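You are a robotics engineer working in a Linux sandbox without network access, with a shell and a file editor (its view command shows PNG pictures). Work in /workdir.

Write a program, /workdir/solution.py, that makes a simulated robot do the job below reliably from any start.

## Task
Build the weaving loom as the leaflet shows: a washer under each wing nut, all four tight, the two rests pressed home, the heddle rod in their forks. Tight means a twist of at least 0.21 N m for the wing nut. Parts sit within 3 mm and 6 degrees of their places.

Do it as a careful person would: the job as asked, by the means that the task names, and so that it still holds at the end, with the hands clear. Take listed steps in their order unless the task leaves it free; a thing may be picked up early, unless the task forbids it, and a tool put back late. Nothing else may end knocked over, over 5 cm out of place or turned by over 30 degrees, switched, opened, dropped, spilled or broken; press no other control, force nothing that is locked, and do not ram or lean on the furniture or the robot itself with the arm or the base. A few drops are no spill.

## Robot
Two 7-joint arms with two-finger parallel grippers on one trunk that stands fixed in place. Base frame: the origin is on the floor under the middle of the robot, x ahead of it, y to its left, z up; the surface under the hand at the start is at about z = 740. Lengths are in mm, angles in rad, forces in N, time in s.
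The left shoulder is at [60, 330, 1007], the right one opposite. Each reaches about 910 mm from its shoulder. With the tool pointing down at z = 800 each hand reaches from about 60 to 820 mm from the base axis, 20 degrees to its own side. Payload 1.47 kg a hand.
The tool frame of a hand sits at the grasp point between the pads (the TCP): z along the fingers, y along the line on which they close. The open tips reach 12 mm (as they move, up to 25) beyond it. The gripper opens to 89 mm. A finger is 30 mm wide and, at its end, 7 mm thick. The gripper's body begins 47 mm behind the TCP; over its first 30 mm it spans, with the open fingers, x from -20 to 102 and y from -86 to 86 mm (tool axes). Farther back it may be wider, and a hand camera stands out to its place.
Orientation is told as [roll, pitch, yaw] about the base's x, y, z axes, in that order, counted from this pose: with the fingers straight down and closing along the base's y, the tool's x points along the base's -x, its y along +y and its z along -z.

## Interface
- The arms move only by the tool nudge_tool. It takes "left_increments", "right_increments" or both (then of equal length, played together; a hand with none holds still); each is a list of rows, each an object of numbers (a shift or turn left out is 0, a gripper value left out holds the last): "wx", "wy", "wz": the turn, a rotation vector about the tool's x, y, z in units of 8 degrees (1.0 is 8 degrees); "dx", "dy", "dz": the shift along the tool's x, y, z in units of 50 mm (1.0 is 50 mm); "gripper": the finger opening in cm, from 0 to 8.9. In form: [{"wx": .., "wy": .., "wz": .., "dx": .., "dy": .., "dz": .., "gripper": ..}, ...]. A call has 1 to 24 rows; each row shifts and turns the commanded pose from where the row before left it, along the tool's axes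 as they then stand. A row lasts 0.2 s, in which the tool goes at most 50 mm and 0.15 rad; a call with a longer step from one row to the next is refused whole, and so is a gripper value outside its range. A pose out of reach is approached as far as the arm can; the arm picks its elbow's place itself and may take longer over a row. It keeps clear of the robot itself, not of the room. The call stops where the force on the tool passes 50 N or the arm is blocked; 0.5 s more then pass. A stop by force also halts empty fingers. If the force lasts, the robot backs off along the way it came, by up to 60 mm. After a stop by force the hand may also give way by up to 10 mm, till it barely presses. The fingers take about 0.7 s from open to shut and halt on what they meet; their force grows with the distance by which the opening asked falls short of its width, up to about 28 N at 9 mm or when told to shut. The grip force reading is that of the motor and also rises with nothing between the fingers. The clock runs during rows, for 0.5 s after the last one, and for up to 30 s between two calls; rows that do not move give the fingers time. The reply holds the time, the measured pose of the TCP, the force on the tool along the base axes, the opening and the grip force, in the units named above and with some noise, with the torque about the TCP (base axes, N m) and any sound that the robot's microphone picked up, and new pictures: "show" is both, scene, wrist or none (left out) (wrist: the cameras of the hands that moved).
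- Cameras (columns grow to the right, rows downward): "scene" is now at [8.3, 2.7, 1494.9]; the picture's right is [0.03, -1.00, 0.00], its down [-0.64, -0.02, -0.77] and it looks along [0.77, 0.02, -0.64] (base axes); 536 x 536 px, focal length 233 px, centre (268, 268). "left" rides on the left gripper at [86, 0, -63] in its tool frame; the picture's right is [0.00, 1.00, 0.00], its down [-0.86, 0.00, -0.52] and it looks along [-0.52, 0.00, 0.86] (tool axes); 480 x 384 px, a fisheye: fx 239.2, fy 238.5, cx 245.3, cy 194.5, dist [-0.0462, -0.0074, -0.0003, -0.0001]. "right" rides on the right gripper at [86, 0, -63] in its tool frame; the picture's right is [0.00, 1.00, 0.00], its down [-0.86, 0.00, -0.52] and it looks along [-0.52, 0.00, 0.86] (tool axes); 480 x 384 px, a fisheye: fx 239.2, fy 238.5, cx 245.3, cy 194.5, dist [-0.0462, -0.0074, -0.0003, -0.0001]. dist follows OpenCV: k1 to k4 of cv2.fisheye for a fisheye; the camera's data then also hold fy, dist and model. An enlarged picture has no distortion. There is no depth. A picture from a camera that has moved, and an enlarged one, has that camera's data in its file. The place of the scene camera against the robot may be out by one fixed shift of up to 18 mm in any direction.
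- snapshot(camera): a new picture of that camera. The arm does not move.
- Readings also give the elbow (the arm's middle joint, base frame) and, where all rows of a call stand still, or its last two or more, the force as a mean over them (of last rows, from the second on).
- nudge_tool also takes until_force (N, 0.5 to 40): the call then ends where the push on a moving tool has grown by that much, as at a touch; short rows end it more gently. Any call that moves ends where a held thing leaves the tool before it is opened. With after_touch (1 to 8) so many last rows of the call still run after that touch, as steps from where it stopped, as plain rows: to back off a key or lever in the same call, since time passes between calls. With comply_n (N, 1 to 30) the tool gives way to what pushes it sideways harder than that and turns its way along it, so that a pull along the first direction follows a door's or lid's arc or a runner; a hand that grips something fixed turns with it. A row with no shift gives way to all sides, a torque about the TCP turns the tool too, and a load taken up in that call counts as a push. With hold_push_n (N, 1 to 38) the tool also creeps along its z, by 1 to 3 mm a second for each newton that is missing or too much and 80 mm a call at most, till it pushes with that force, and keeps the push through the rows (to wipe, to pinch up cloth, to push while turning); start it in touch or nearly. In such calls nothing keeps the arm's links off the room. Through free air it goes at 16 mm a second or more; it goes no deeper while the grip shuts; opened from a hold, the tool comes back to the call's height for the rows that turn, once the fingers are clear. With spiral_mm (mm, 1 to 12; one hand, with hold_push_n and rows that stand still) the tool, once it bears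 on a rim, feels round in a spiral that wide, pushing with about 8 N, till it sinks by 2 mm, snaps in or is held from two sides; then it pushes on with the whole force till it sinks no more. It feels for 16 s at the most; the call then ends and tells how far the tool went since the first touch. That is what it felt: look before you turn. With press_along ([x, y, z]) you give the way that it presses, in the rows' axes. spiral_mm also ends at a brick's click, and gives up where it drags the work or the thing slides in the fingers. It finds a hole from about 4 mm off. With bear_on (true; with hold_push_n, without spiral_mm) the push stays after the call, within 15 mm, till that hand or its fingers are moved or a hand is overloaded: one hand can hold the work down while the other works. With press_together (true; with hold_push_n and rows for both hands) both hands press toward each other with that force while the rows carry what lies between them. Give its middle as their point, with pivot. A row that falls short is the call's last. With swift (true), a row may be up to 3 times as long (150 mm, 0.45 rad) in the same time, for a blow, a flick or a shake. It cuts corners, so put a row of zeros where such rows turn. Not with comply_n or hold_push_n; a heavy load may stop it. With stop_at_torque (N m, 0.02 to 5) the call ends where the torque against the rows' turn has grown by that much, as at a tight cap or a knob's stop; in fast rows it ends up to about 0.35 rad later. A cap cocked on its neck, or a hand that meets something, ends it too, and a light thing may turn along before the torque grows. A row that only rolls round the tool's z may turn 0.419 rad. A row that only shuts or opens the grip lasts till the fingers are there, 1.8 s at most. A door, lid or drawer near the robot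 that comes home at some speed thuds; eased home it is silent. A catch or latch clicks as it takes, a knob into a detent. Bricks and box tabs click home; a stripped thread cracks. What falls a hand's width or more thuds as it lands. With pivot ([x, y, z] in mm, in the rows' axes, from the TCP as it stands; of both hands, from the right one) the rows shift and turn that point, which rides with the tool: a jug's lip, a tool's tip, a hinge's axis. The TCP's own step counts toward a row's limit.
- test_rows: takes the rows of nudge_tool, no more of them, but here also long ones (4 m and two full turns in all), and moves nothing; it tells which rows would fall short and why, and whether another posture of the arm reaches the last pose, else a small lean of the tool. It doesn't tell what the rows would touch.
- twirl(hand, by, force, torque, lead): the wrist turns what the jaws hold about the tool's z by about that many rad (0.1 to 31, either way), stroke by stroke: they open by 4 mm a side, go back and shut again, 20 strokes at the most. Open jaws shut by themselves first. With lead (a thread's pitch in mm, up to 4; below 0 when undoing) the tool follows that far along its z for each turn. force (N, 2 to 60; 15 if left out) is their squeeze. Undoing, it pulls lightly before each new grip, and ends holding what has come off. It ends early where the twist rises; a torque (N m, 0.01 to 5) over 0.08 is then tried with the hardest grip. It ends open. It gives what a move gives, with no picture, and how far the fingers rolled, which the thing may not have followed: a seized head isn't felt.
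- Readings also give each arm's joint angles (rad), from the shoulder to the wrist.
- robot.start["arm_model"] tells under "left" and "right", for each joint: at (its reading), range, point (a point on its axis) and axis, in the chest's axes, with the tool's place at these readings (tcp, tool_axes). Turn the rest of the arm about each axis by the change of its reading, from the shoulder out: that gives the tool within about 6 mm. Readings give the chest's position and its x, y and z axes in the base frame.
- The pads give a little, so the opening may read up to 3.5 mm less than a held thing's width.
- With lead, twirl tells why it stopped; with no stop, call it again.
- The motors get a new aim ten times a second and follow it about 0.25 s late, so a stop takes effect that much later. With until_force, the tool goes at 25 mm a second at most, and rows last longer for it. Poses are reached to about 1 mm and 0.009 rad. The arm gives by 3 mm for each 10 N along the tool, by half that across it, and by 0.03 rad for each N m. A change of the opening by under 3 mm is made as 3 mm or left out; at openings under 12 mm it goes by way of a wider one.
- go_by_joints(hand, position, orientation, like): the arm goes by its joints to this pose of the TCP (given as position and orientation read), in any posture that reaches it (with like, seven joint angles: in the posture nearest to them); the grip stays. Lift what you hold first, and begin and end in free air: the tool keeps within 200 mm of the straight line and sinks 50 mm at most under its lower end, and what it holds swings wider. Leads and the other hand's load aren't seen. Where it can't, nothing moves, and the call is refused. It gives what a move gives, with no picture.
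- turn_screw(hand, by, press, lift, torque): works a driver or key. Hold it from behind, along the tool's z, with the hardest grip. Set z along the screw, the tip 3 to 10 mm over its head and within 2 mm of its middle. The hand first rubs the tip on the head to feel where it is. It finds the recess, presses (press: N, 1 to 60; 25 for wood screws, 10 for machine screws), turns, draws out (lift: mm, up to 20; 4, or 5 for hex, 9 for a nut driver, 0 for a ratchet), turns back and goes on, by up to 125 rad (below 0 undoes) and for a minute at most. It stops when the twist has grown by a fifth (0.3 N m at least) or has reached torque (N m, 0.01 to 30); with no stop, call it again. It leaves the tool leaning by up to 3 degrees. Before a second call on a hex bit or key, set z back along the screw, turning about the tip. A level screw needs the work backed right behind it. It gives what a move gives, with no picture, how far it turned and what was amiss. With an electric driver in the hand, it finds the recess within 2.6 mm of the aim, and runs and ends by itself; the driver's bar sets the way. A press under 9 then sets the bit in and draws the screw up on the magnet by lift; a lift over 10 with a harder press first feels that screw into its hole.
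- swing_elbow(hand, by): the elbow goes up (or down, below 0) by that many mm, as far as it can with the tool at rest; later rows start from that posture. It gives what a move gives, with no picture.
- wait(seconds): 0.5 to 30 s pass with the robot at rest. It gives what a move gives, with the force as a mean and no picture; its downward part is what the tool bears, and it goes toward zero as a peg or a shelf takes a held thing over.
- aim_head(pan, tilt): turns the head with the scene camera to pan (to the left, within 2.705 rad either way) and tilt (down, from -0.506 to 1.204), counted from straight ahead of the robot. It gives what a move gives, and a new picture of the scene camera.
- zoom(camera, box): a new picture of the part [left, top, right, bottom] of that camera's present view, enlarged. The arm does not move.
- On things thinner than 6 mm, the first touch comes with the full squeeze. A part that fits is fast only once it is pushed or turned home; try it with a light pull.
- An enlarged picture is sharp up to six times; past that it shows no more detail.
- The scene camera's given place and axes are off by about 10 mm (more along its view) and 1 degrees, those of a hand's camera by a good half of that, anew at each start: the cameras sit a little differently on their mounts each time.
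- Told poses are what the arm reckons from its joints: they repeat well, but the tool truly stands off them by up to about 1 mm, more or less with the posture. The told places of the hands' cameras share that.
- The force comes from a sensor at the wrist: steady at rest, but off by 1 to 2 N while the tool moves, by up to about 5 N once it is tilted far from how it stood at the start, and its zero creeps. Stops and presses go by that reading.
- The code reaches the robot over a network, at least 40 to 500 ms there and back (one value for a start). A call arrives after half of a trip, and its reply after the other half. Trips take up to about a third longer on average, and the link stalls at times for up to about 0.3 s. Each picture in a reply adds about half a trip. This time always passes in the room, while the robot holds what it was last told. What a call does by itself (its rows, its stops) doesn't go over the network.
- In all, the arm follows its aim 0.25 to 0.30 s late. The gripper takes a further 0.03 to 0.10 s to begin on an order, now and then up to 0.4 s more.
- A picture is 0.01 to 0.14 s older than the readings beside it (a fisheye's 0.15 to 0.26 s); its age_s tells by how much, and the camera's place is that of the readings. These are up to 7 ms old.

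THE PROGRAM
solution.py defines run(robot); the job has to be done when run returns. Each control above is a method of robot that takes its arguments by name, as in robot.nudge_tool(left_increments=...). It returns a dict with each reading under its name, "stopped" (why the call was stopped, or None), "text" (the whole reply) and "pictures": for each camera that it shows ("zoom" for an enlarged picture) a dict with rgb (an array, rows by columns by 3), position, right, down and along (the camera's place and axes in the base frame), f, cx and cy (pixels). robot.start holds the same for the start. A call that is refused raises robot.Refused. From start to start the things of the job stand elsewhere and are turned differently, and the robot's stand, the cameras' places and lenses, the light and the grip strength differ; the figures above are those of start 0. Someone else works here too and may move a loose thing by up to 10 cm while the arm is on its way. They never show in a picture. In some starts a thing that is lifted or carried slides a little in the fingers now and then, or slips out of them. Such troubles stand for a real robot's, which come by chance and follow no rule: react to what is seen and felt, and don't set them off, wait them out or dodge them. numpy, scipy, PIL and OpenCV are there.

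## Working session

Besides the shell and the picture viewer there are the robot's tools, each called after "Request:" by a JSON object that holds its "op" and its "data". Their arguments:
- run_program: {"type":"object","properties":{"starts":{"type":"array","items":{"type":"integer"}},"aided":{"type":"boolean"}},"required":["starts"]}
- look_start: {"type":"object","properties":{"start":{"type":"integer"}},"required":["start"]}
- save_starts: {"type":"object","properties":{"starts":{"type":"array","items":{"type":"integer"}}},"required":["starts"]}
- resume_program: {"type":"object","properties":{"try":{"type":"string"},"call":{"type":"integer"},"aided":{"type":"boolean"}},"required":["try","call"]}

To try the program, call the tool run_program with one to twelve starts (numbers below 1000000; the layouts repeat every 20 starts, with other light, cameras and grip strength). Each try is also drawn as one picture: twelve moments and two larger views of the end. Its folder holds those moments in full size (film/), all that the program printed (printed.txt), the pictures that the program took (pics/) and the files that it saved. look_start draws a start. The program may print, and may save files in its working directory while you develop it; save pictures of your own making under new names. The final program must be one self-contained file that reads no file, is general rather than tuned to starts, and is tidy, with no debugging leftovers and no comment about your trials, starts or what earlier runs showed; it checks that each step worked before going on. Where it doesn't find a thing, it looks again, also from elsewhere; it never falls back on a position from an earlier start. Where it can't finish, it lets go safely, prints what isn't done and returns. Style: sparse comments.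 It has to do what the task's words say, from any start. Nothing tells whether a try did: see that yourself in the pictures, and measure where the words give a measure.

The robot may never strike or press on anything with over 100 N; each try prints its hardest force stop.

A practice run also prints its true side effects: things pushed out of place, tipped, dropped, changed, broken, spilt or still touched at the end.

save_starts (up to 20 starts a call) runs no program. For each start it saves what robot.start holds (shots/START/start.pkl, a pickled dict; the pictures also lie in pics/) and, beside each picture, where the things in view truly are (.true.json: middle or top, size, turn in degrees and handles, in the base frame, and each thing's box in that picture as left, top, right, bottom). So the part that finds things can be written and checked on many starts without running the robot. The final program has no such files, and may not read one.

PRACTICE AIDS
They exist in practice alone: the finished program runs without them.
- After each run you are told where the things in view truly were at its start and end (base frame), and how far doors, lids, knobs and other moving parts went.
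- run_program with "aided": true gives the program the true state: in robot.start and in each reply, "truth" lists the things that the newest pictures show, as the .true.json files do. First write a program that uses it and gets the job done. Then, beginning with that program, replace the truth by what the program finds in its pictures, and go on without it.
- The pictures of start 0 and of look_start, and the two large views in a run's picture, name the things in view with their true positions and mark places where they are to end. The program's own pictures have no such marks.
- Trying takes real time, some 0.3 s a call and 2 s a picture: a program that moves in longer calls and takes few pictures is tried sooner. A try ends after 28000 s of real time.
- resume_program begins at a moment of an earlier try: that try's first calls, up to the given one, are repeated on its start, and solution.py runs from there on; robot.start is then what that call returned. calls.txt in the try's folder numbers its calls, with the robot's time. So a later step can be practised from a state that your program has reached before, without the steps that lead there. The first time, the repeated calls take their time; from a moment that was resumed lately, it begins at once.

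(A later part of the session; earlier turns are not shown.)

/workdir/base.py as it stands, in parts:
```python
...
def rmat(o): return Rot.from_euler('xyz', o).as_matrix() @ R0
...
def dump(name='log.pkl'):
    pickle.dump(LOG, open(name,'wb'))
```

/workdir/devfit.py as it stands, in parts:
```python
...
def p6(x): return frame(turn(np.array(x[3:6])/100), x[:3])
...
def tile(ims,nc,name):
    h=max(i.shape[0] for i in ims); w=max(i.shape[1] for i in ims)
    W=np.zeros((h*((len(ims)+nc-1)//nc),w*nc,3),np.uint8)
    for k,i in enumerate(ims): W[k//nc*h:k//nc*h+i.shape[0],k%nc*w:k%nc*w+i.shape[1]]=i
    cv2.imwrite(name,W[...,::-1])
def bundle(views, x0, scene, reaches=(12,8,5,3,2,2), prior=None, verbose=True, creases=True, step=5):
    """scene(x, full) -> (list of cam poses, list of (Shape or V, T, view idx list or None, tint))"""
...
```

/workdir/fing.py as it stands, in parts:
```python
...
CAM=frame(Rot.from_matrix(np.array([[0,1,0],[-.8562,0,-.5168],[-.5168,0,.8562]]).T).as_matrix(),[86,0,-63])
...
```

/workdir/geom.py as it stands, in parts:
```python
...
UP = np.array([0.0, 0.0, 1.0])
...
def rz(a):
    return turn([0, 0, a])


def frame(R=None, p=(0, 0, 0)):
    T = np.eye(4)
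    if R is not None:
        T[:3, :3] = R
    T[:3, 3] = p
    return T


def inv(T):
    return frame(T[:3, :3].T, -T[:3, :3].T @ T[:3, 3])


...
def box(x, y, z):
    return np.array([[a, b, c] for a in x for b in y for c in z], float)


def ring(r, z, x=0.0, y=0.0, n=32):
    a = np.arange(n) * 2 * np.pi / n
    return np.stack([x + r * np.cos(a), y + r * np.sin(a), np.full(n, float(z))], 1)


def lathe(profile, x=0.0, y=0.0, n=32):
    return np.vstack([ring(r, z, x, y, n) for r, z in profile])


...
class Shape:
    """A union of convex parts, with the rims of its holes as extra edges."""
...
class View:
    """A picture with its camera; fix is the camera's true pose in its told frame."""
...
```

Request:
{"op": "run_program", "data": {"starts": [2,5,10,13,16,18], "aided": true}}

```text
start 2: the program ran to its end; ended at 67 s after 64 calls; force stops 0; side effects: none; picture: runs/008_start2/film.png
truly, at the start (base frame, mm): loom rail middle [703.0, 205.0, 773.0], turned -134.0 degrees; warp beam middle [609.0, 435.0, 761.0], turned 0.0 degrees; warp beam middle [539.0, 526.0, 761.0], turned -153.0 degrees; steel washer middle [519.0, -75.0, 758.0], turned -90.0 degrees; steel washer middle [579.0, -75.0, 758.0], turned -90.0 degrees; steel washer middle [639.0, -75.0, 758.0], turned -90.0 degrees; heddle rod middle [629.0, -17.0, 760.0], turned -90.0 degrees; heddle rest middle [569.0, -253.0, 757.0], turned -81.0 degrees; heddle rest middle [719.0, -219.0, 757.0], turned 34.0 degrees; wing nut middle [505.0, -239.0, 755.0], turned -16.0 degrees; wing nut middle [648.0, -246.0, 754.0], turned 71.0 degrees; wing nut middle [734.0, -144.0, 754.0], turned 151.0 degrees; wing nut middle [574.0, -143.0, 754.0], turned 73.0 degrees;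 loom rail middle [510.0, 265.0, 773.0], turned 105.0 degrees; work board middle [639.0, 170.0, 751.0], turned -90.0 degrees
truly, at the end (base frame, mm): loom rail middle [703.0, 205.0, 773.0], turned -134.0 degrees; warp beam middle [609.0, 435.0, 761.0], turned 0.0 degrees; warp beam middle [539.0, 526.0, 761.0], turned -153.0 degrees; steel washer middle [519.0, -75.0, 758.0], turned -90.0 degrees; steel washer middle [579.0, -75.0, 758.0], turned -90.0 degrees; steel washer middle [639.0, -75.0, 758.0], turned -90.0 degrees; steel washer middle [699.0, -75.0, 758.0], turned -90.0 degrees; heddle rod middle [629.0, -17.0, 760.0], turned -90.0 degrees; heddle rest middle [569.0, -253.0, 757.0], turned -81.0 degrees; heddle rest middle [719.0, -219.0, 757.0], turned 34.0 degrees; wing nut middle [505.0, -239.0, 755.0], turned -16.0 degrees; wing nut middle [648.0, -246.0, 754.0], turned 71.0 degrees; wing nut middle [734.0, -144.0, 754.0], turned 151.0 degrees; wing nut middle [574.0, -143.0, 754.0], turned 73.0 degrees; loom rail middle [510.0, 265.0, 773.0], turned 105.0 degrees; work board middle [639.0, 170.0, 751.0], turned -90.0 degrees
[ 0.24  0.29  0.11  1.92 -0.04  0.93  0.37] 1.5062498406818584e-15
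time_s: 28.7
left_position: [400.2, 400.1, 999.7]
left_orientation: [-0.004, 0.0, -0.002]
left_wrist_force: [0.1, -0.1, 0.0]
left_ft_torque: [0.04, 0.01, 0.01]
left_gripper_width: 88.8
left_grip_force: 0.0
left_joint angles: [0.51, -0.541, -0.597, 2.356, -0.305, 1.262, -3.065]
left_elbow: [-25.1, 411.0, 1281.1]
right_position: [558.7, -149.6, 883.5]
right_orientation: [0.0, 0.0, -3.14]
right_wrist_force: [-0.1, 0.2, 0.0]
right_ft_torque: [-0.02, -0.02, 0.01]
right_gripper_width: 88.8
right_grip_force: 0.1
right_joint angles: [0.25, 0.29, 0.105, 1.923, -0.037, 0.93, 0.372]
right_elbow: [187.9, -292.2, 1273.0]
chest position: [-0.0, 0.1, 1007.1]
chest axes: [[1.0, 0.0, 0.0], [0.0, 1.0, 0.0], [0.0, 0.0, 1.0]]
head pan, tilt: [0.253, 0.962]
[0.253, 0.384, 0.098, 1.976, -0.052, 0.784, 0.379]
spin [559.1, -150.9, 824.6] [0.0, 0.0, -3.14] [0.253, 0.382, 0.098, 1.977, -0.052, 0.782, 0.379] [212.0, -285.9, 1259.2]
spin [559.3, -150.6, 824.6] [-0.002, -0.003, 1.91] [0.436, 0.382, -0.098, 1.979, 0.058, 0.782, 1.536] [205.0, -268.1, 1259.0]
spin [559.3, -150.3, 824.2] [0.002, 0.0, 0.682] [0.625, 0.4, -0.298, 1.972, 0.164, 0.792, 2.691] [198.9, -249.0, 1257.1]
spin [559.6, -150.1, 824.1] [0.0, 0.003, 1.909] [0.443, 0.386, -0.101, 1.976, 0.049, 0.782, 1.546] [205.9, -266.9, 1258.9]
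spin [559.5, -150.3, 824.0] [0.002, 0.005, 3.137] [0.257, 0.382, 0.094, 1.981, -0.054, 0.777, 0.387] [211.0, -285.1, 1258.9]
spin [559.4, -150.2, 824.3] [0.002, 0.002, -1.915] [0.07, 0.396, 0.295, 1.977, -0.159, 0.785, -0.771] [217.9, -303.9, 1258.1]
spin [558.8, -150.9, 824.6] [0.004, -0.001, -0.688] [-0.122, 0.428, 0.503, 1.974, -0.281, 0.803, -1.916] [225.0, -324.8, 1253.9]
spin [558.7, -150.2, 824.2] [0.0, 0.002, -1.914] [0.07, 0.396, 0.295, 1.977, -0.157, 0.787, -0.773] [218.0, -304.0, 1257.9]
spin [559.3, -150.5, 824.3] [-0.004, 0.002, -3.138] [0.255, 0.382, 0.096, 1.981, -0.045, 0.777, 0.372] [212.1, -284.7, 1259.1]
shift [648.6, -150.8, 824.3] [0.007, -0.004, 3.136] [0.241, 0.646, 0.072, 1.555, -0.059, 0.949, 0.339] [271.0, -274.0, 1209.9]
shift [649.3, -19.5, 824.9] [0.0, 0.004, 3.138] [0.428, 0.831, 0.091, 1.237, -0.079, 1.073, 0.531] [287.0, -222.0, 1166.1]
shift [559.2, -19.9, 823.2] [-0.007, 0.0, -3.138] [0.457, 0.553, 0.115, 1.714, -0.072, 0.874, 0.597] [234.8, -237.0, 1229.0]
shift [619.2, -89.8, 954.0] [0.003, -0.003, -3.138] [0.34, 0.494, 0.087, 1.414, -0.047, 1.241, 0.429] [233.0, -264.1, 1239.8]

start 5: the program ran to its end; ended at 62 s after 64 calls; force stops 0; side effects: none; picture: runs/008_start5/film.png
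truly, at the start (base frame, mm): loom rail middle [689.0, 315.0, 773.0], turned 0.0 degrees; warp beam middle [659.0, 385.0, 761.0], turned 0.0 degrees; warp beam middle [613.0, 486.0, 761.0], turned -169.0 degrees; steel washer middle [569.0, -125.0, 758.0], turned -90.0 degrees; steel washer middle [629.0, -125.0, 758.0], turned -90.0 degrees; heddle rod middle [679.0, -67.0, 760.0], turned -90.0 degrees; heddle rest middle [715.0, -191.0, 757.0], turned -155.0 degrees; heddle rest middle [778.0, -294.0, 757.0], turned 147.0 degrees; wing nut middle [672.0, -294.0, 755.0], turned 164.0 degrees; wing nut middle [553.0, -215.0, 754.0], turned -102.0 degrees; wing nut middle [626.0, -224.0, 754.0], turned -177.0 degrees; wing nut middle [757.0, -242.0, 754.0], turned 118.0 degrees; loom rail middle [541.0, 101.0, 773.0], turned -169.0 degrees; work board middle [689.0, 120.0, 751.0], turned -90.0 degrees
truly, at the end (base frame, mm): loom rail middle [689.0, 315.0, 773.0], turned 0.0 degrees; warp beam middle [659.0, 385.0, 761.0], turned 0.0 degrees; warp beam middle [613.0, 486.0, 761.0], turned -169.0 degrees; steel washer middle [569.0, -125.0, 758.0], turned -90.0 degrees; steel washer middle [629.0, -125.0, 758.0], turned -90.0 degrees; steel washer middle [689.0, -125.0, 758.0], turned -90.0 degrees; steel washer middle [749.0, -125.0, 758.0], turned -90.0 degrees; heddle rod middle [679.0, -67.0, 760.0], turned -90.0 degrees; heddle rest middle [715.0, -191.0, 757.0], turned -155.0 degrees; heddle rest middle [778.0, -294.0, 757.0], turned 147.0 degrees; wing nut middle [672.0, -294.0, 755.0], turned 164.0 degrees; wing nut middle [553.0, -215.0, 754.0], turned -102.0 degrees; wing nut middle [626.0, -224.0, 754.0], turned -177.0 degrees; wing nut middle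 [757.0, -242.0, 754.0], turned 118.0 degrees; loom rail middle [541.0, 101.0, 773.0], turned -169.0 degrees; work board middle [689.0, 120.0, 751.0], turned -90.0 degrees
0.18  0.39  0.06  1.77 -0.03  0.98  0.25] 9.38188809636261e-16
time_s: 26.9
left_position: [400.0, 400.1, 1000.3]
left_orientation: [-0.004, 0.002, 0.002]
left_wrist_force: [-0.2, 0.2, 0.0]
left_ft_torque: [-0.03, -0.03, 0.0]
left_gripper_width: 88.9
left_grip_force: 0.1
left_joint angles: [0.508, -0.541, -0.592, 2.356, -0.304, 1.264, -3.061]
left_elbow: [-25.0, 411.1, 1281.1]
right_position: [609.1, -200.1, 883.5]
right_orientation: [-0.003, -0.002, 3.14]
right_wrist_force: [-0.3, -0.2, -0.2]
right_ft_torque: [0.02, -0.05, 0.01]
right_gripper_width: 88.4
right_grip_force: 0.2
right_joint angles: [0.175, 0.394, 0.065, 1.77, -0.026, 0.979, 0.251]
right_elbow: [218.1, -298.8, 1256.8]
chest position: [0.3, 0.0, 1007.0]
chest axes: [[1.0, 0.0, -0.0001], [0.0, 1.0, 0.0], [0.0001, 0.0, 1.0]]
head pan, tilt: [0.141, 0.895]
[0.183, 0.48, 0.058, 1.826, -0.042, 0.838, 0.264]
spin [608.7, -200.1, 824.2] [0.005, 0.002, 3.14] [0.183, 0.48, 0.058, 1.826, -0.042, 0.836, 0.264] [238.0, -294.1, 1242.9]
spin [609.5, -200.3, 824.1] [-0.003, 0.002, 1.914] [0.372, 0.483, -0.157, 1.826, 0.096, 0.834, 1.395] [233.0, -271.1, 1242.0]
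spin [609.4, -200.5, 824.0] [-0.002, -0.002, 0.687] [0.565, 0.511, -0.377, 1.82, 0.239, 0.853, 2.529] [227.0, -246.9, 1239.0]
spin [609.1, -200.4, 824.0] [-0.003, 0.003, 1.915] [0.374, 0.483, -0.159, 1.829, 0.096, 0.834, 1.396] [231.9, -271.1, 1242.1]
spin [609.3, -200.0, 824.3] [0.003, 0.002, 3.14] [0.183, 0.482, 0.056, 1.824, -0.038, 0.838, 0.26] [238.1, -294.0, 1241.9]
spin [608.7, -200.6, 824.4] [0.0, -0.005, -1.909] [-0.009, 0.496, 0.272, 1.82, -0.176, 0.852, -0.881] [244.0, -316.8, 1241.0]
spin [608.8, -200.3, 824.2] [-0.005, -0.004, -0.684] [-0.197, 0.536, 0.49, 1.813, -0.326, 0.874, -2.009] [251.0, -343.1, 1235.1]
spin [609.2, -200.5, 824.9] [0.005, 0.0, -1.911] [-0.007, 0.492, 0.271, 1.826, -0.175, 0.841, -0.883] [243.1, -317.0, 1241.1]
spin [609.1, -200.4, 824.5] [0.002, -0.002, -3.136] [0.183, 0.482, 0.054, 1.822, -0.035, 0.841, 0.25] [237.8, -293.9, 1242.0]
shift [699.0, -200.3, 824.2] [0.0, 0.006, 3.138] [0.171, 0.768, 0.042, 1.346, -0.035, 1.023, 0.222] [296.9, -287.0, 1181.0]
shift [699.3, -69.5, 824.0] [0.0, -0.005, 3.138] [0.356, 0.958, 0.058, 1.012, -0.049, 1.178, 0.41] [312.0, -233.0, 1132.9]
shift [608.4, -70.3, 823.8] [0.0, 0.0, -3.138] [0.386, 0.613, 0.07, 1.611, -0.052, 0.92, 0.471] [254.8, -246.9, 1216.1]
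shift [668.9, -140.2, 954.4] [0.0, 0.002, -3.138] [0.271, 0.609, 0.049, 1.229, -0.03, 1.302, 0.314] [262.1, -270.9, 1217.1]

start 10: the program ran to its end; ended at 59 s after 64 calls; force stops 0; side effects: none; picture: runs/008_start10/film.png
truly, at the start (base frame, mm): loom rail middle [719.0, 199.0, 773.0], turned -115.0 degrees; warp beam middle [635.0, 471.0, 761.0], turned 177.0 degrees; warp beam middle [637.0, 589.0, 761.0], turned 152.0 degrees; steel washer middle [569.0, -75.0, 758.0], turned -90.0 degrees; steel washer middle [629.0, -75.0, 758.0], turned -90.0 degrees; heddle rod middle [679.0, -17.0, 760.0], turned -90.0 degrees; heddle rest middle [686.0, -263.0, 757.0], turned -48.0 degrees; heddle rest middle [585.0, -252.0, 757.0], turned 90.0 degrees; wing nut middle [756.0, -252.0, 754.0], turned -149.0 degrees; wing nut middle [606.0, -162.0, 754.0], turned 179.0 degrees; wing nut middle [607.0, -125.0, 754.0], turned 65.0 degrees; wing nut middle [653.0, -210.0, 754.0], turned 112.0 degrees; loom rail middle [538.0, 267.0, 773.0], turned -87.0 degrees; work board middle [689.0, 170.0, 751.0], turned -90.0 degrees
truly, at the end (base frame, mm): loom rail middle [719.0, 199.0, 773.0], turned -115.0 degrees; warp beam middle [635.0, 471.0, 761.0], turned 177.0 degrees; warp beam middle [637.0, 589.0, 761.0], turned 152.0 degrees; steel washer middle [569.0, -75.0, 758.0], turned -90.0 degrees; steel washer middle [629.0, -75.0, 758.0], turned -90.0 degrees; steel washer middle [689.0, -75.0, 758.0], turned -90.0 degrees; steel washer middle [749.0, -75.0, 758.0], turned -90.0 degrees; heddle rod middle [679.0, -17.0, 760.0], turned -90.0 degrees; heddle rest middle [686.0, -263.0, 757.0], turned -48.0 degrees; heddle rest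 middle [585.0, -252.0, 757.0], turned 90.0 degrees; wing nut middle [756.0, -252.0, 754.0], turned -149.0 degrees; wing nut middle [606.0, -162.0, 754.0], turned 179.0 degrees; wing nut middle [607.0, -125.0, 754.0], turned 65.0 degrees; wing nut middle [653.0, -210.0, 754.0], turned 112.0 degrees; loom rail middle [538.0, 267.0, 773.0], turned -87.0 degrees; work board middle [689.0, 170.0, 751.0], turned -90.0 degrees
[ 0.25  0.44  0.08  1.7  -0.04  1.    0.34] 8.366982453256438e-16
time_s: 26.2
left_position: [399.7, 400.8, 999.3]
left_orientation: [-0.002, -0.002, 0.0]
left_wrist_force: [0.2, 0.0, -0.4]
left_ft_torque: [-0.01, 0.02, 0.0]
left_gripper_width: 88.8
left_grip_force: 0.1
left_joint angles: [0.511, -0.546, -0.599, 2.36, -0.311, 1.26, -3.06]
left_elbow: [-25.9, 412.1, 1280.1]
right_position: [608.9, -149.9, 883.1]
right_orientation: [-0.003, 0.002, 3.138]
right_wrist_force: [0.3, -0.4, 0.0]
right_ft_torque: [0.05, 0.04, 0.0]
right_gripper_width: 88.8
right_grip_force: 0.1
right_joint angles: [0.251, 0.436, 0.077, 1.707, -0.035, 0.997, 0.344]
right_elbow: [225.0, -283.9, 1249.9]
chest position: [-0.1, -0.1, 1007.0]
chest axes: [[1.0, 0.0, 0.0], [0.0, 1.0, 0.0], [0.0, 0.0, 1.0]]
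head pan, tilt: [0.192, 0.922]
[0.258, 0.522, 0.07, 1.751, -0.052, 0.873, 0.346]
spin [608.6, -150.4, 824.9] [0.005, -0.001, -3.137] [0.258, 0.522, 0.07, 1.756, -0.052, 0.869, 0.346] [243.8, -277.9, 1234.9]
spin [608.6, -150.2, 824.9] [0.005, -0.002, 1.915] [0.445, 0.527, -0.15, 1.754, 0.099, 0.874, 1.478] [237.0, -253.9, 1234.0]
spin [609.0, -150.2, 825.2] [-0.005, 0.005, 0.686] [0.642, 0.553, -0.377, 1.751, 0.243, 0.888, 2.616] [228.0, -228.1, 1230.9]
spin [609.1, -150.4, 825.1] [0.0, 0.005, 1.913] [0.45, 0.524, -0.154, 1.758, 0.094, 0.866, 1.485] [236.1, -254.2, 1235.0]
spin [609.2, -149.8, 824.9] [0.005, 0.0, -3.14] [0.26, 0.522, 0.068, 1.754, -0.051, 0.867, 0.349] [244.1, -277.0, 1234.8]
spin [608.8, -150.2, 824.7] [0.0, -0.003, -1.91] [0.068, 0.539, 0.29, 1.754, -0.195, 0.878, -0.789] [252.2, -302.0, 1232.9]
spin [609.4, -150.4, 824.7] [-0.004, -0.004, -0.681] [-0.117, 0.583, 0.511, 1.745, -0.356, 0.908, -1.915] [261.0, -328.0, 1226.0]
spin [609.3, -150.2, 824.9] [-0.007, -0.002, -1.91] [0.068, 0.543, 0.288, 1.747, -0.188, 0.885, -0.794] [253.1, -302.1, 1231.9]
spin [608.9, -150.3, 824.9] [0.0, -0.002, -3.136] [0.258, 0.52, 0.066, 1.758, -0.042, 0.867, 0.339] [244.1, -277.9, 1235.0]
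shift [698.3, -150.4, 824.1] [0.0, -0.002, 3.138] [0.241, 0.822, 0.051, 1.251, -0.044, 1.07, 0.3] [302.0, -267.9, 1167.9]
shift [699.3, -19.9, 823.4] [0.004, 0.0, -3.138] [0.429, 1.1, 0.058, 0.761, -0.058, 1.285, 0.469] [318.2, -208.9, 1093.9]
shift [609.3, -20.3, 824.2] [0.001, 0.002, 3.137] [0.463, 0.693, 0.07, 1.475, -0.058, 0.974, 0.552] [261.9, -224.9, 1198.8]
shift [669.0, -89.1, 953.5] [0.002, 0.002, -3.136] [0.346, 0.693, 0.054, 1.098, -0.037, 1.351, 0.389] [273.1, -249.9, 1198.9]

start 13: the program ran to its end; ended at 67 s after 64 calls; force stops 0; side effects: none; picture: runs/008_start13/film.png
truly, at the start (base frame, mm): loom rail middle [691.0, 191.0, 773.0], turned -128.0 degrees; warp beam middle [587.0, 414.0, 761.0], turned -19.0 degrees; warp beam middle [628.0, 533.0, 761.0], turned 13.0 degrees; steel washer middle [519.0, -75.0, 758.0], turned -90.0 degrees; steel washer middle [579.0, -75.0, 758.0], turned -90.0 degrees; steel washer middle [639.0, -75.0, 758.0], turned -90.0 degrees; heddle rod middle [629.0, -17.0, 760.0], turned -90.0 degrees; heddle rest middle [589.0, -231.0, 757.0], turned 167.0 degrees; heddle rest middle [630.0, -253.0, 757.0], turned 66.0 degrees; wing nut middle [493.0, -192.0, 754.0], turned -93.0 degrees; wing nut middle [715.0, -229.0, 754.0], turned -119.0 degrees; wing nut middle [741.0, -168.0, 754.0], turned -36.0 degrees; wing nut middle [499.0, -237.0, 754.0], turned -41.0 degrees; loom rail middle [501.0, 200.0, 773.0], turned 102.0 degrees; work board middle [639.0, 170.0, 751.0], turned -90.0 degrees
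truly, at the end (base frame, mm): loom rail middle [691.0, 191.0, 773.0], turned -128.0 degrees; warp beam middle [587.0, 414.0, 761.0], turned -19.0 degrees; warp beam middle [628.0, 533.0, 761.0], turned 13.0 degrees; steel washer middle [519.0, -75.0, 758.0], turned -90.0 degrees; steel washer middle [579.0, -75.0, 758.0], turned -90.0 degrees; steel washer middle [639.0, -75.0, 758.0], turned -90.0 degrees; steel washer middle [699.0, -75.0, 758.0], turned -90.0 degrees; heddle rod middle [629.0, -17.0, 760.0], turned -90.0 degrees; heddle rest middle [589.0, -231.0, 757.0], turned 167.0 degrees; heddle rest middle [630.0, -253.0, 757.0], turned 66.0 degrees; wing nut middle [493.0, -192.0, 754.0], turned -93.0 degrees; wing nut middle [715.0, -229.0, 754.0], turned -119.0 degrees; wing nut middle [741.0, -168.0, 754.0], turned -36.0 degrees; wing nut middle [499.0, -237.0, 754.0], turned -41.0 degrees; loom rail middle [501.0, 200.0, 773.0], turned 102.0 degrees; work board middle [639.0, 170.0, 751.0], turned -90.0 degrees
[ 0.24  0.29  0.11  1.92 -0.04  0.93  0.37] 1.3347541300963224e-15
time_s: 29.1
left_position: [400.4, 400.2, 999.9]
left_orientation: [0.002, 0.0, 0.0]
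left_wrist_force: [0.3, -0.7, -0.4]
left_ft_torque: [0.1, 0.05, 0.0]
left_gripper_width: 88.8
left_grip_force: 0.2
left_joint angles: [0.504, -0.539, -0.59, 2.356, -0.307, 1.26, -3.063]
left_elbow: [-25.0, 410.0, 1281.0]
right_position: [559.5, -150.0, 884.4]
right_orientation: [-0.001, -0.002, 3.138]
right_wrist_force: [0.0, -0.2, 0.0]
right_ft_torque: [0.04, 0.0, -0.01]
right_gripper_width: 88.8
right_grip_force: 0.1
right_joint angles: [0.272, 0.29, 0.079, 1.92, -0.026, 0.934, 0.367]
right_elbow: [188.0, -289.8, 1273.2]
chest position: [-0.0, 0.1, 1007.0]
chest axes: [[1.0, 0.0, 0.0], [0.0, 1.0, 0.0], [0.0, 0.0, 1.0]]
head pan, tilt: [0.272, 0.906]
[0.276, 0.386, 0.075, 1.977, -0.038, 0.78, 0.367]
spin [558.4, -150.1, 823.9] [-0.002, 0.0, -3.136] [0.276, 0.382, 0.075, 1.981, -0.038, 0.78, 0.367] [210.9, -283.0, 1259.2]
spin [558.5, -150.1, 824.1] [-0.003, 0.002, 1.915] [0.461, 0.382, -0.122, 1.983, 0.063, 0.777, 1.529] [204.1, -266.0, 1259.1]
spin [558.3, -149.5, 823.2] [-0.002, -0.002, 0.686] [0.649, 0.401, -0.323, 1.979, 0.175, 0.785, 2.683] [198.1, -246.0, 1257.2]
spin [558.7, -149.8, 823.2] [-0.003, 0.002, 1.915] [0.461, 0.384, -0.122, 1.981, 0.063, 0.777, 1.531] [204.0, -265.1, 1258.8]
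spin [558.7, -149.8, 823.7] [-0.002, 0.004, -3.138] [0.274, 0.382, 0.077, 1.983, -0.042, 0.775, 0.374] [210.9, -283.2, 1259.1]
spin [559.0, -150.2, 823.4] [0.003, 0.004, -1.913] [0.086, 0.394, 0.278, 1.981, -0.148, 0.78, -0.782] [216.9, -301.9, 1258.1]
spin [558.6, -150.1, 823.6] [0.0, -0.005, -0.681] [-0.101, 0.428, 0.483, 1.974, -0.278, 0.803, -1.922] [225.0, -322.0, 1253.8]
spin [558.4, -149.8, 823.4] [0.004, 0.0, -1.907] [0.089, 0.394, 0.278, 1.979, -0.154, 0.784, -0.78] [217.9, -302.0, 1258.0]
spin [558.6, -150.6, 823.9] [-0.002, -0.002, -3.138] [0.271, 0.382, 0.079, 1.979, -0.04, 0.782, 0.37] [211.1, -284.0, 1258.9]
shift [648.8, -149.7, 824.2] [0.006, 0.007, 3.138] [0.253, 0.639, 0.058, 1.567, -0.051, 0.932, 0.333] [269.1, -273.1, 1211.0]
shift [648.7, -19.6, 823.8] [-0.002, -0.003, -3.14] [0.431, 0.834, 0.08, 1.234, -0.065, 1.079, 0.515] [287.0, -221.0, 1165.1]
shift [559.0, -20.0, 824.3] [-0.002, 0.0, -3.14] [0.473, 0.552, 0.098, 1.712, -0.065, 0.88, 0.595] [233.9, -235.0, 1229.0]
shift [618.5, -90.7, 954.1] [-0.002, 0.0, -3.14] [0.349, 0.483, 0.073, 1.428, -0.033, 1.23, 0.424] [229.8, -264.1, 1242.1]

start 16: the program ran to its end; ended at 62 s after 64 calls; force stops 0; side effects: none; picture: runs/008_start16/film.png
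truly, at the start (base frame, mm): loom rail middle [687.0, 41.0, 773.0], turned -89.0 degrees; warp beam middle [609.0, 285.0, 761.0], turned 0.0 degrees; warp beam middle [646.0, 435.0, 761.0], turned 93.0 degrees; steel washer middle [519.0, -225.0, 758.0], turned -90.0 degrees; steel washer middle [579.0, -225.0, 758.0], turned -90.0 degrees; steel washer middle [639.0, -225.0, 758.0], turned -90.0 degrees; heddle rod middle [629.0, -167.0, 760.0], turned -90.0 degrees; heddle rest middle [515.0, -326.0, 757.0], turned 86.0 degrees; heddle rest middle [679.0, -322.0, 757.0], turned 150.0 degrees; wing nut middle [607.0, -408.0, 755.0], turned -48.0 degrees; wing nut middle [609.0, -295.0, 754.0], turned 29.0 degrees; wing nut middle [672.0, -409.0, 754.0], turned 84.0 degrees; wing nut middle [743.0, -264.0, 754.0], turned -156.0 degrees; loom rail middle [489.0, 114.0, 773.0], turned -159.0 degrees; work board middle [639.0, 20.0, 751.0], turned -90.0 degrees
truly, at the end (base frame, mm): loom rail middle [687.0, 41.0, 773.0], turned -89.0 degrees; warp beam middle [609.0, 285.0, 761.0], turned 0.0 degrees; warp beam middle [646.0, 435.0, 761.0], turned 93.0 degrees; steel washer middle [519.0, -225.0, 758.0], turned -90.0 degrees; steel washer middle [579.0, -225.0, 758.0], turned -90.0 degrees; steel washer middle [639.0, -225.0, 758.0], turned -90.0 degrees; steel washer middle [699.0, -225.0, 758.0], turned -90.0 degrees; heddle rod middle [629.0, -167.0, 760.0], turned -90.0 degrees; heddle rest middle [515.0, -326.0, 757.0], turned 86.0 degrees; heddle rest middle [679.0, -322.0, 757.0], turned 150.0 degrees; wing nut middle [607.0, -408.0, 755.0], turned -48.0 degrees; wing nut middle [609.0, -295.0, 754.0], turned 29.0 degrees; wing nut middle [672.0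, -409.0, 754.0], turned 84.0 degrees; wing nut middle [743.0, -264.0, 754.0], turned -156.0 degrees; loom rail middle [489.0, 114.0, 773.0], turned -159.0 degrees; work board middle [639.0, 20.0, 751.0], turned -90.0 degrees
[ 0.04  0.19  0.02  2.05 -0.01  0.9   0.06] 2.57449443361923e-16
time_s: 27.8
left_position: [400.3, 400.6, 999.6]
left_orientation: [-0.001, -0.002, 0.0]
left_wrist_force: [-0.1, -0.1, 0.3]
left_ft_torque: [0.02, -0.02, -0.01]
left_gripper_width: 88.3
left_grip_force: 0.0
left_joint angles: [0.513, -0.545, -0.599, 2.358, -0.311, 1.26, -3.06]
left_elbow: [-25.1, 412.1, 1280.0]
right_position: [558.7, -299.8, 883.9]
right_orientation: [-0.002, 0.0, 3.14]
right_wrist_force: [0.3, -0.5, 0.2]
right_ft_torque: [0.08, 0.03, 0.0]
right_gripper_width: 89.0
right_grip_force: 0.1
right_joint angles: [0.037, 0.194, 0.024, 2.053, -0.003, 0.895, 0.065]
right_elbow: [167.9, -325.0, 1284.0]
chest position: [-0.2, 0.2, 1006.9]
chest axes: [[1.0, 0.0, 0.0], [0.0, 1.0, 0.0], [0.0, 0.0, 1.0]]
head pan, tilt: [0.031, 0.894]
[0.038, 0.297, 0.023, 2.105, -0.012, 0.74, 0.068]
spin [559.1, -300.3, 823.8] [0.002, 0.0, 3.142] [0.038, 0.297, 0.023, 2.107, -0.012, 0.738, 0.068] [195.9, -324.1, 1272.0]
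spin [559.2, -300.2, 824.0] [0.0, 0.0, 1.911] [0.204, 0.302, -0.15, 2.103, 0.065, 0.742, 1.244] [194.9, -310.1, 1271.1]
spin [559.2, -300.4, 824.2] [0.0, -0.002, 0.69] [0.374, 0.312, -0.326, 2.103, 0.148, 0.745, 2.405] [194.1, -294.8, 1269.8]
spin [559.2, -300.3, 824.1] [0.0, 0.0, 1.915] [0.204, 0.302, -0.15, 2.103, 0.066, 0.742, 1.239] [195.0, -310.0, 1271.1]
spin [559.2, -300.2, 824.1] [0.002, 0.0, -3.142] [0.04, 0.298, 0.021, 2.105, -0.012, 0.74, 0.068] [195.8, -323.0, 1271.9]
spin [559.5, -300.4, 824.1] [-0.003, -0.003, -1.909] [-0.127, 0.305, 0.194, 2.098, -0.087, 0.749, -1.11] [198.1, -337.1, 1270.9]
spin [559.6, -300.5, 824.4] [-0.001, -0.003, -0.686] [-0.298, 0.318, 0.372, 2.103, -0.173, 0.747, -2.272] [197.9, -352.0, 1269.9]
spin [559.3, -300.5, 823.8] [0.003, -0.002, -1.909] [-0.127, 0.302, 0.194, 2.108, -0.089, 0.737, -1.108] [196.0, -337.0, 1271.0]
spin [559.2, -300.2, 824.1] [0.002, -0.002, -3.136] [0.04, 0.298, 0.021, 2.103, -0.012, 0.742, 0.065] [196.2, -323.0, 1272.0]
shift [648.7, -300.6, 824.1] [0.001, 0.0, 3.138] [0.037, 0.559, 0.016, 1.698, -0.012, 0.887, 0.061] [259.1, -321.9, 1228.1]
shift [649.1, -169.7, 824.2] [0.001, 0.0, 3.138] [0.225, 0.627, 0.051, 1.587, -0.038, 0.932, 0.293] [267.9, -279.9, 1214.0]
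shift [559.1, -169.8, 823.8] [0.002, 0.0, -3.136] [0.248, 0.367, 0.066, 2.004, -0.037, 0.771, 0.332] [208.0, -288.8, 1262.2]
shift [618.8, -241.4, 953.7] [0.002, 0.003, 3.14] [0.138, 0.328, 0.023, 1.658, -0.01, 1.152, 0.166] [202.0, -308.9, 1268.1]

start 18: the program ran to its end; ended at 80 s after 64 calls; force stops 0; side effects: none; picture: runs/008_start18/film.png
truly, at the start (base frame, mm): loom rail middle [689.0, 315.0, 773.0], turned 0.0 degrees; warp beam middle [689.0, 543.0, 761.0], turned -18.0 degrees; warp beam middle [673.0, 426.0, 761.0], turned -5.0 degrees; steel washer middle [569.0, -125.0, 758.0], turned -90.0 degrees; steel washer middle [629.0, -125.0, 758.0], turned -90.0 degrees; heddle rod middle [679.0, -67.0, 760.0], turned -90.0 degrees; heddle rest middle [620.0, -230.0, 757.0], turned -24.0 degrees; heddle rest middle [779.0, -228.0, 757.0], turned -25.0 degrees; wing nut middle [537.0, -228.0, 755.0], turned -24.0 degrees; wing nut middle [745.0, -171.0, 754.0], turned 151.0 degrees; wing nut middle [633.0, -308.0, 755.0], turned 30.0 degrees; wing nut middle [583.0, -179.0, 754.0], turned 180.0 degrees; loom rail middle [555.0, 66.0, 773.0], turned -3.0 degrees; work board middle [689.0, 120.0, 751.0], turned -90.0 degrees
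truly, at the end (base frame, mm): loom rail middle [689.0, 315.0, 773.0], turned 0.0 degrees; warp beam middle [689.0, 543.0, 761.0], turned -18.0 degrees; warp beam middle [673.0, 426.0, 761.0], turned -5.0 degrees; steel washer middle [569.0, -125.0, 758.0], turned -90.0 degrees; steel washer middle [629.0, -125.0, 758.0], turned -90.0 degrees; steel washer middle [689.0, -125.0, 758.0], turned -90.0 degrees; steel washer middle [749.0, -125.0, 758.0], turned -90.0 degrees; heddle rod middle [679.0, -67.0, 760.0], turned -90.0 degrees; heddle rest middle [620.0, -230.0, 757.0], turned -24.0 degrees; heddle rest middle [779.0, -228.0, 757.0], turned -25.0 degrees; wing nut middle [537.0, -228.0, 755.0], turned -24.0 degrees; wing nut middle [745.0, -171.0, 754.0], turned 151.0 degrees; wing nut middle [633.0, -308.0, 755.0], turned 30.0 degrees; wing nut middle [583.0, -179.0, 754.0], turned 180.0 degrees; loom rail middle [555.0, 66.0, 773.0], turned -3.0 degrees; work board middle [689.0, 120.0, 751.0], turned -90.0 degrees
[ 0.18  0.39  0.06  1.77 -0.03  0.98  0.25] 1.886186141846232e-15
time_s: 34.1
left_position: [399.9, 399.4, 1000.7]
left_orientation: [0.0, 0.0, 0.0]
left_wrist_force: [-0.1, 0.1, -0.2]
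left_ft_torque: [0.01, -0.02, 0.0]
left_gripper_width: 88.8
left_grip_force: 0.1
left_joint angles: [0.503, -0.539, -0.586, 2.356, -0.302, 1.264, -3.063]
left_elbow: [-25.1, 410.0, 1281.0]
right_position: [609.2, -200.4, 884.1]
right_orientation: [-0.002, 0.0, -3.139]
right_wrist_force: [-0.2, 0.0, 0.1]
right_ft_torque: [0.0, -0.03, -0.02]
right_gripper_width: 88.4
right_grip_force: 0.0
right_joint angles: [0.178, 0.393, 0.061, 1.77, -0.026, 0.977, 0.248]
right_elbow: [218.0, -299.0, 1258.3]
chest position: [0.2, -0.1, 1006.9]
chest axes: [[1.0, 0.0, 0.0], [0.0, 1.0, 0.0], [0.0, 0.0, 1.0]]
head pan, tilt: [0.136, 0.869]
[0.182, 0.48, 0.058, 1.827, -0.033, 0.836, 0.251]
spin [608.8, -200.0, 824.1] [-0.002, 0.002, -3.138] [0.182, 0.48, 0.058, 1.827, -0.033, 0.834, 0.251] [238.0, -294.0, 1242.9]
spin [608.8, -199.7, 823.6] [-0.002, 0.003, 1.91] [0.379, 0.485, -0.162, 1.827, 0.098, 0.836, 1.401] [233.1, -270.2, 1241.9]
spin [608.5, -200.3, 823.5] [0.0, 0.002, 0.68] [0.569, 0.513, -0.38, 1.82, 0.243, 0.855, 2.532] [227.1, -245.9, 1238.0]
spin [608.8, -199.4, 823.4] [-0.001, 0.003, 1.908] [0.38, 0.485, -0.164, 1.826, 0.098, 0.836, 1.403] [232.9, -270.2, 1242.0]
spin [609.0, -199.7, 824.1] [0.003, -0.004, 3.14] [0.187, 0.483, 0.052, 1.819, -0.037, 0.845, 0.26] [239.0, -293.0, 1241.8]
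spin [609.0, -199.8, 823.5] [0.002, 0.003, -1.915] [-0.009, 0.496, 0.271, 1.826, -0.169, 0.841, -0.883] [243.9, -317.9, 1240.8]
spin [608.8, -199.6, 823.4] [-0.001, -0.003, -0.688] [-0.195, 0.534, 0.489, 1.819, -0.325, 0.867, -2.005] [250.0, -342.0, 1236.2]
spin [608.6, -199.3, 823.8] [0.0, 0.0, -1.913] [-0.005, 0.496, 0.269, 1.824, -0.171, 0.845, -0.881] [244.0, -316.8, 1240.9]
spin [609.0, -199.8, 823.7] [0.005, 0.0, 3.14] [0.192, 0.482, 0.049, 1.824, -0.038, 0.84, 0.262] [238.1, -292.9, 1242.0]
shift [698.7, -200.3, 824.5] [-0.004, 0.0, -3.142] [0.169, 0.771, 0.042, 1.34, -0.031, 1.03, 0.216] [298.1, -287.0, 1180.9]
shift [698.9, -69.8, 823.6] [0.0, 0.0, 3.14] [0.356, 0.951, 0.056, 1.028, -0.049, 1.164, 0.408] [311.0, -233.0, 1135.2]
shift [609.1, -70.1, 823.6] [0.0, 0.0, 3.14] [0.387, 0.618, 0.068, 1.604, -0.049, 0.923, 0.473] [254.9, -247.0, 1215.8]
shift [669.1, -139.9, 953.9] [0.0, 0.0, 3.14] [0.272, 0.613, 0.045, 1.225, -0.026, 1.304, 0.318] [263.1, -270.9, 1217.0]
```

```bash
cd /workdir
cat > cal2.py <<'E'
from devfit import *
from fing import finger,q0,tip
from base import rmat
import sys
np.set_printoptions(precision=2,suppress=True,linewidth=170)
BL=Shape([box((b-26,b+26),(-399,-371),(0,14)) for b in(-105,5)]+[box((-145,85),(-249.75,-240.25),(0,8))]+[lathe([(9,8),(9,9.6)],a,-245) for a in(-120,-60,0,60)],[(ring(3.6,14,b+s*12,-385),UP) for b in(-105,5) for s in(-1,1)])
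BD=Shape([box((-180,180),(-440,440),(-9,0))])
out={}
for st in (2,5,10,13,16,18):
    L=pickle.load(open(f'runs/008_start{st}/log.pkl','rb')); B=L[0]['B']
    M=[l for l in L if l['tag'][0] in('spin','shift')]
    views=[View(l['pic']) for l in M]
    mounts=[inv(frame(rmat(l['last']['right_orientation']),l['last']['right_position']))@v.told for l,v in zip(M,views)]
    mount=frame(Rot.from_matrix([m[:3,:3] for m in mounts]).mean().as_matrix(),np.mean([m[:3,3] for m in mounts],0))
    def sc(x,full):
        T=frame(rz(x[9]/100),x[6:9])
        return [v.told@p6(x[:6])@(p6(np.r_[x[10+3*i:13+3*i],0,0,0]) if len(x)>10 else np.eye(4)) for i,v in enumerate(views)],[(BL,T,None,None),(BD,T,None,None)]
    x0=np.r_[np.zeros(6),B,0]
    x,_=bundle(views,x0,sc,reaches=(20,14,8,5,3),prior=np.r_[[10]*6,1,1,0.01,0.01],verbose=False,step=8)
    x1=np.r_[x,np.zeros(3*len(views))]
    x1[8]=749
    x2,_=bundle(views,x1,sc,reaches=(3,2,2),prior=np.r_[[10]*6,10,10,0.01,1,[0.1]*(3*len(views))],verbose=False,step=6)
    print(st,x[:6],x2[:6],x2[6:9]-B,x2[9],'kin',x2[10:].std().round(2),mount[:3,3],np.std([m[:3,3] for m in mounts],0))
    out[st]=(mount,p6(x2[:6]))
pickle.dump(out,open('tmp/cal2.pkl','wb'))
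E
time python3 cal2.py
```

```text
2 [ 3.33 -6.23 11.25 -0.75  0.27 -0.92] [ 3.35 -6.14 11.32 -0.66  0.22 -0.9 ] [0.37 0.49 0.  ] -0.0029529619135815464 kin 0.24 [ 86.    -0.13 -63.52] [0.37 0.36 0.13]
5 [-1.49  4.12  5.96  0.52  0.67  0.01] [-1.7   4.1   5.84  0.52  0.78  0.13] [ 0.25 -0.35  0.  ] -0.035440322424891715 kin 0.18 [ 86.04   0.22 -63.65] [0.31 0.27 0.17]
10 [-1.65  1.1   4.11 -0.22 -1.06 -0.77] [-1.54  1.15  4.15 -0.21 -1.07 -0.72] [-0.37  0.07  0.  ] 0.07599008839587677 kin 0.13 [ 86.16  -0.26 -63.37] [0.29 0.28 0.14]
13 [ 2.41 -4.06  0.88  0.68 -0.51  0.64] [ 3.29 -4.02  1.43  0.75 -1.07  0.76] [ 0.71 -1.15 -0.  ] -0.1746463064873018 kin 1.55 [ 86.24   0.25 -63.62] [0.32 0.37 0.12]
16 [-4.29 -7.28 -5.21  0.17  0.87  0.25] [-3.9  -7.26 -5.27  0.17  0.68  0.52] [ 0.88 -0.35 -0.  ] -0.31818013445517934 kin 0.23 [ 86.22   0.31 -63.62] [0.35 0.44 0.13]
18 [-0.9   2.46 -6.25 -1.44 -0.73  0.56] [-1.27  2.38 -6.07 -1.5  -0.44  0.58] [-1.14  0.16  0.  ] 0.19833754763823605 kin 0.22 [ 86.09   0.2  -63.4 ] [0.23 0.21 0.15]
real	0m30.369s
user	0m51.413s
sys	0m0.323s
```

```bash
cd /workdir; cat > cal3.py <<'E'
from devfit import *
from fing import finger,q0,tip,CAM
from base import rmat
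np.set_printoptions(precision=2,suppress=True,linewidth=170)
C=pickle.load(open('tmp/cal2.pkl','rb'))
ims=[]
for st in (2,5,10,13,16,18):
    L=pickle.load(open(f'runs/008_start{st}/log.pkl','rb'))
    M=[l for l in L if l['tag'][0] in('spin','shift')]
    d=np.array([(View(l['pic']).told@inv(CAM))[:3,3]-l['last']['right_position'] for l in M]); print(st,d.mean(0),d.std(0), d[-4:].ravel())
    for l in L:
        if l['tag'][0]=='fing':
            v=View(l['pic']); h=l['tag'][1]
            if l['tag'][2]==89: print('   ',h,(v.told@inv(CAM))[:3,3]-l['last'][h+'_position'])
            ims.append(cv2.resize(v.rgb,None,fx=.5,fy=.5,interpolation=cv2.INTER_AREA))
tile(ims[:24],6,'tmp/a.png')
E
python3 cal3.py
```

```text
2 [-0.19  0.31  0.47] [0.26 0.19 0.17] [-0.07  0.36  0.43 -0.02  0.48  0.42 -0.12  0.27  0.69  0.29  0.4   0.16]
    left [ 0.06  0.28 -0.61]
    right [-0.52  0.16  0.52]
5 [-0.18 -0.38  0.65] [0.18 0.17 0.17] [-0.15 -0.67  0.53  0.07 -0.54  0.55  0.07 -0.52  0.5  -0.22 -0.25  0.79]
    left [-0.29 -0.37 -0.92]
    right [-0.37 -0.3   0.77]
10 [-0.06  0.4   0.45] [0.24 0.14 0.13] [ 0.31  0.49  0.37  0.36  0.47  0.39 -0.1   0.6   0.47  0.13  0.1   0.76]
    left [-0.21  0.61 -0.59]
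    right [-0.19  0.28  0.32]
13 [ 0.32 -0.33  0.61] [0.17 0.19 0.17] [ 0.48 -0.36  0.45  0.62 -0.06  0.84  0.03 -0.33  0.56  0.13 -0.24  0.55]
    left [ 0.47 -0.14 -0.98]
    right [ 0.18 -0.34  0.71]
16 [ 0.14 -0.6   0.65] [0.17 0.16 0.13] [ 0.45 -0.72  0.47  0.22 -0.71  0.71  0.21 -0.82  0.39 -0.19 -0.59  0.52]
    left [-0.13 -0.59 -1.  ]
    right [-0.24 -0.57  0.7 ]
18 [-0.16 -0.33  0.47] [0.17 0.17 0.15] [-0.04 -0.4   0.35  0.12 -0.37  0.31  0.02 -0.11  0.41 -0.18 -0.55  0.7 ]
    left [-0.34 -0.16 -0.66]
    right [-0.52 -0.22  0.37]
```

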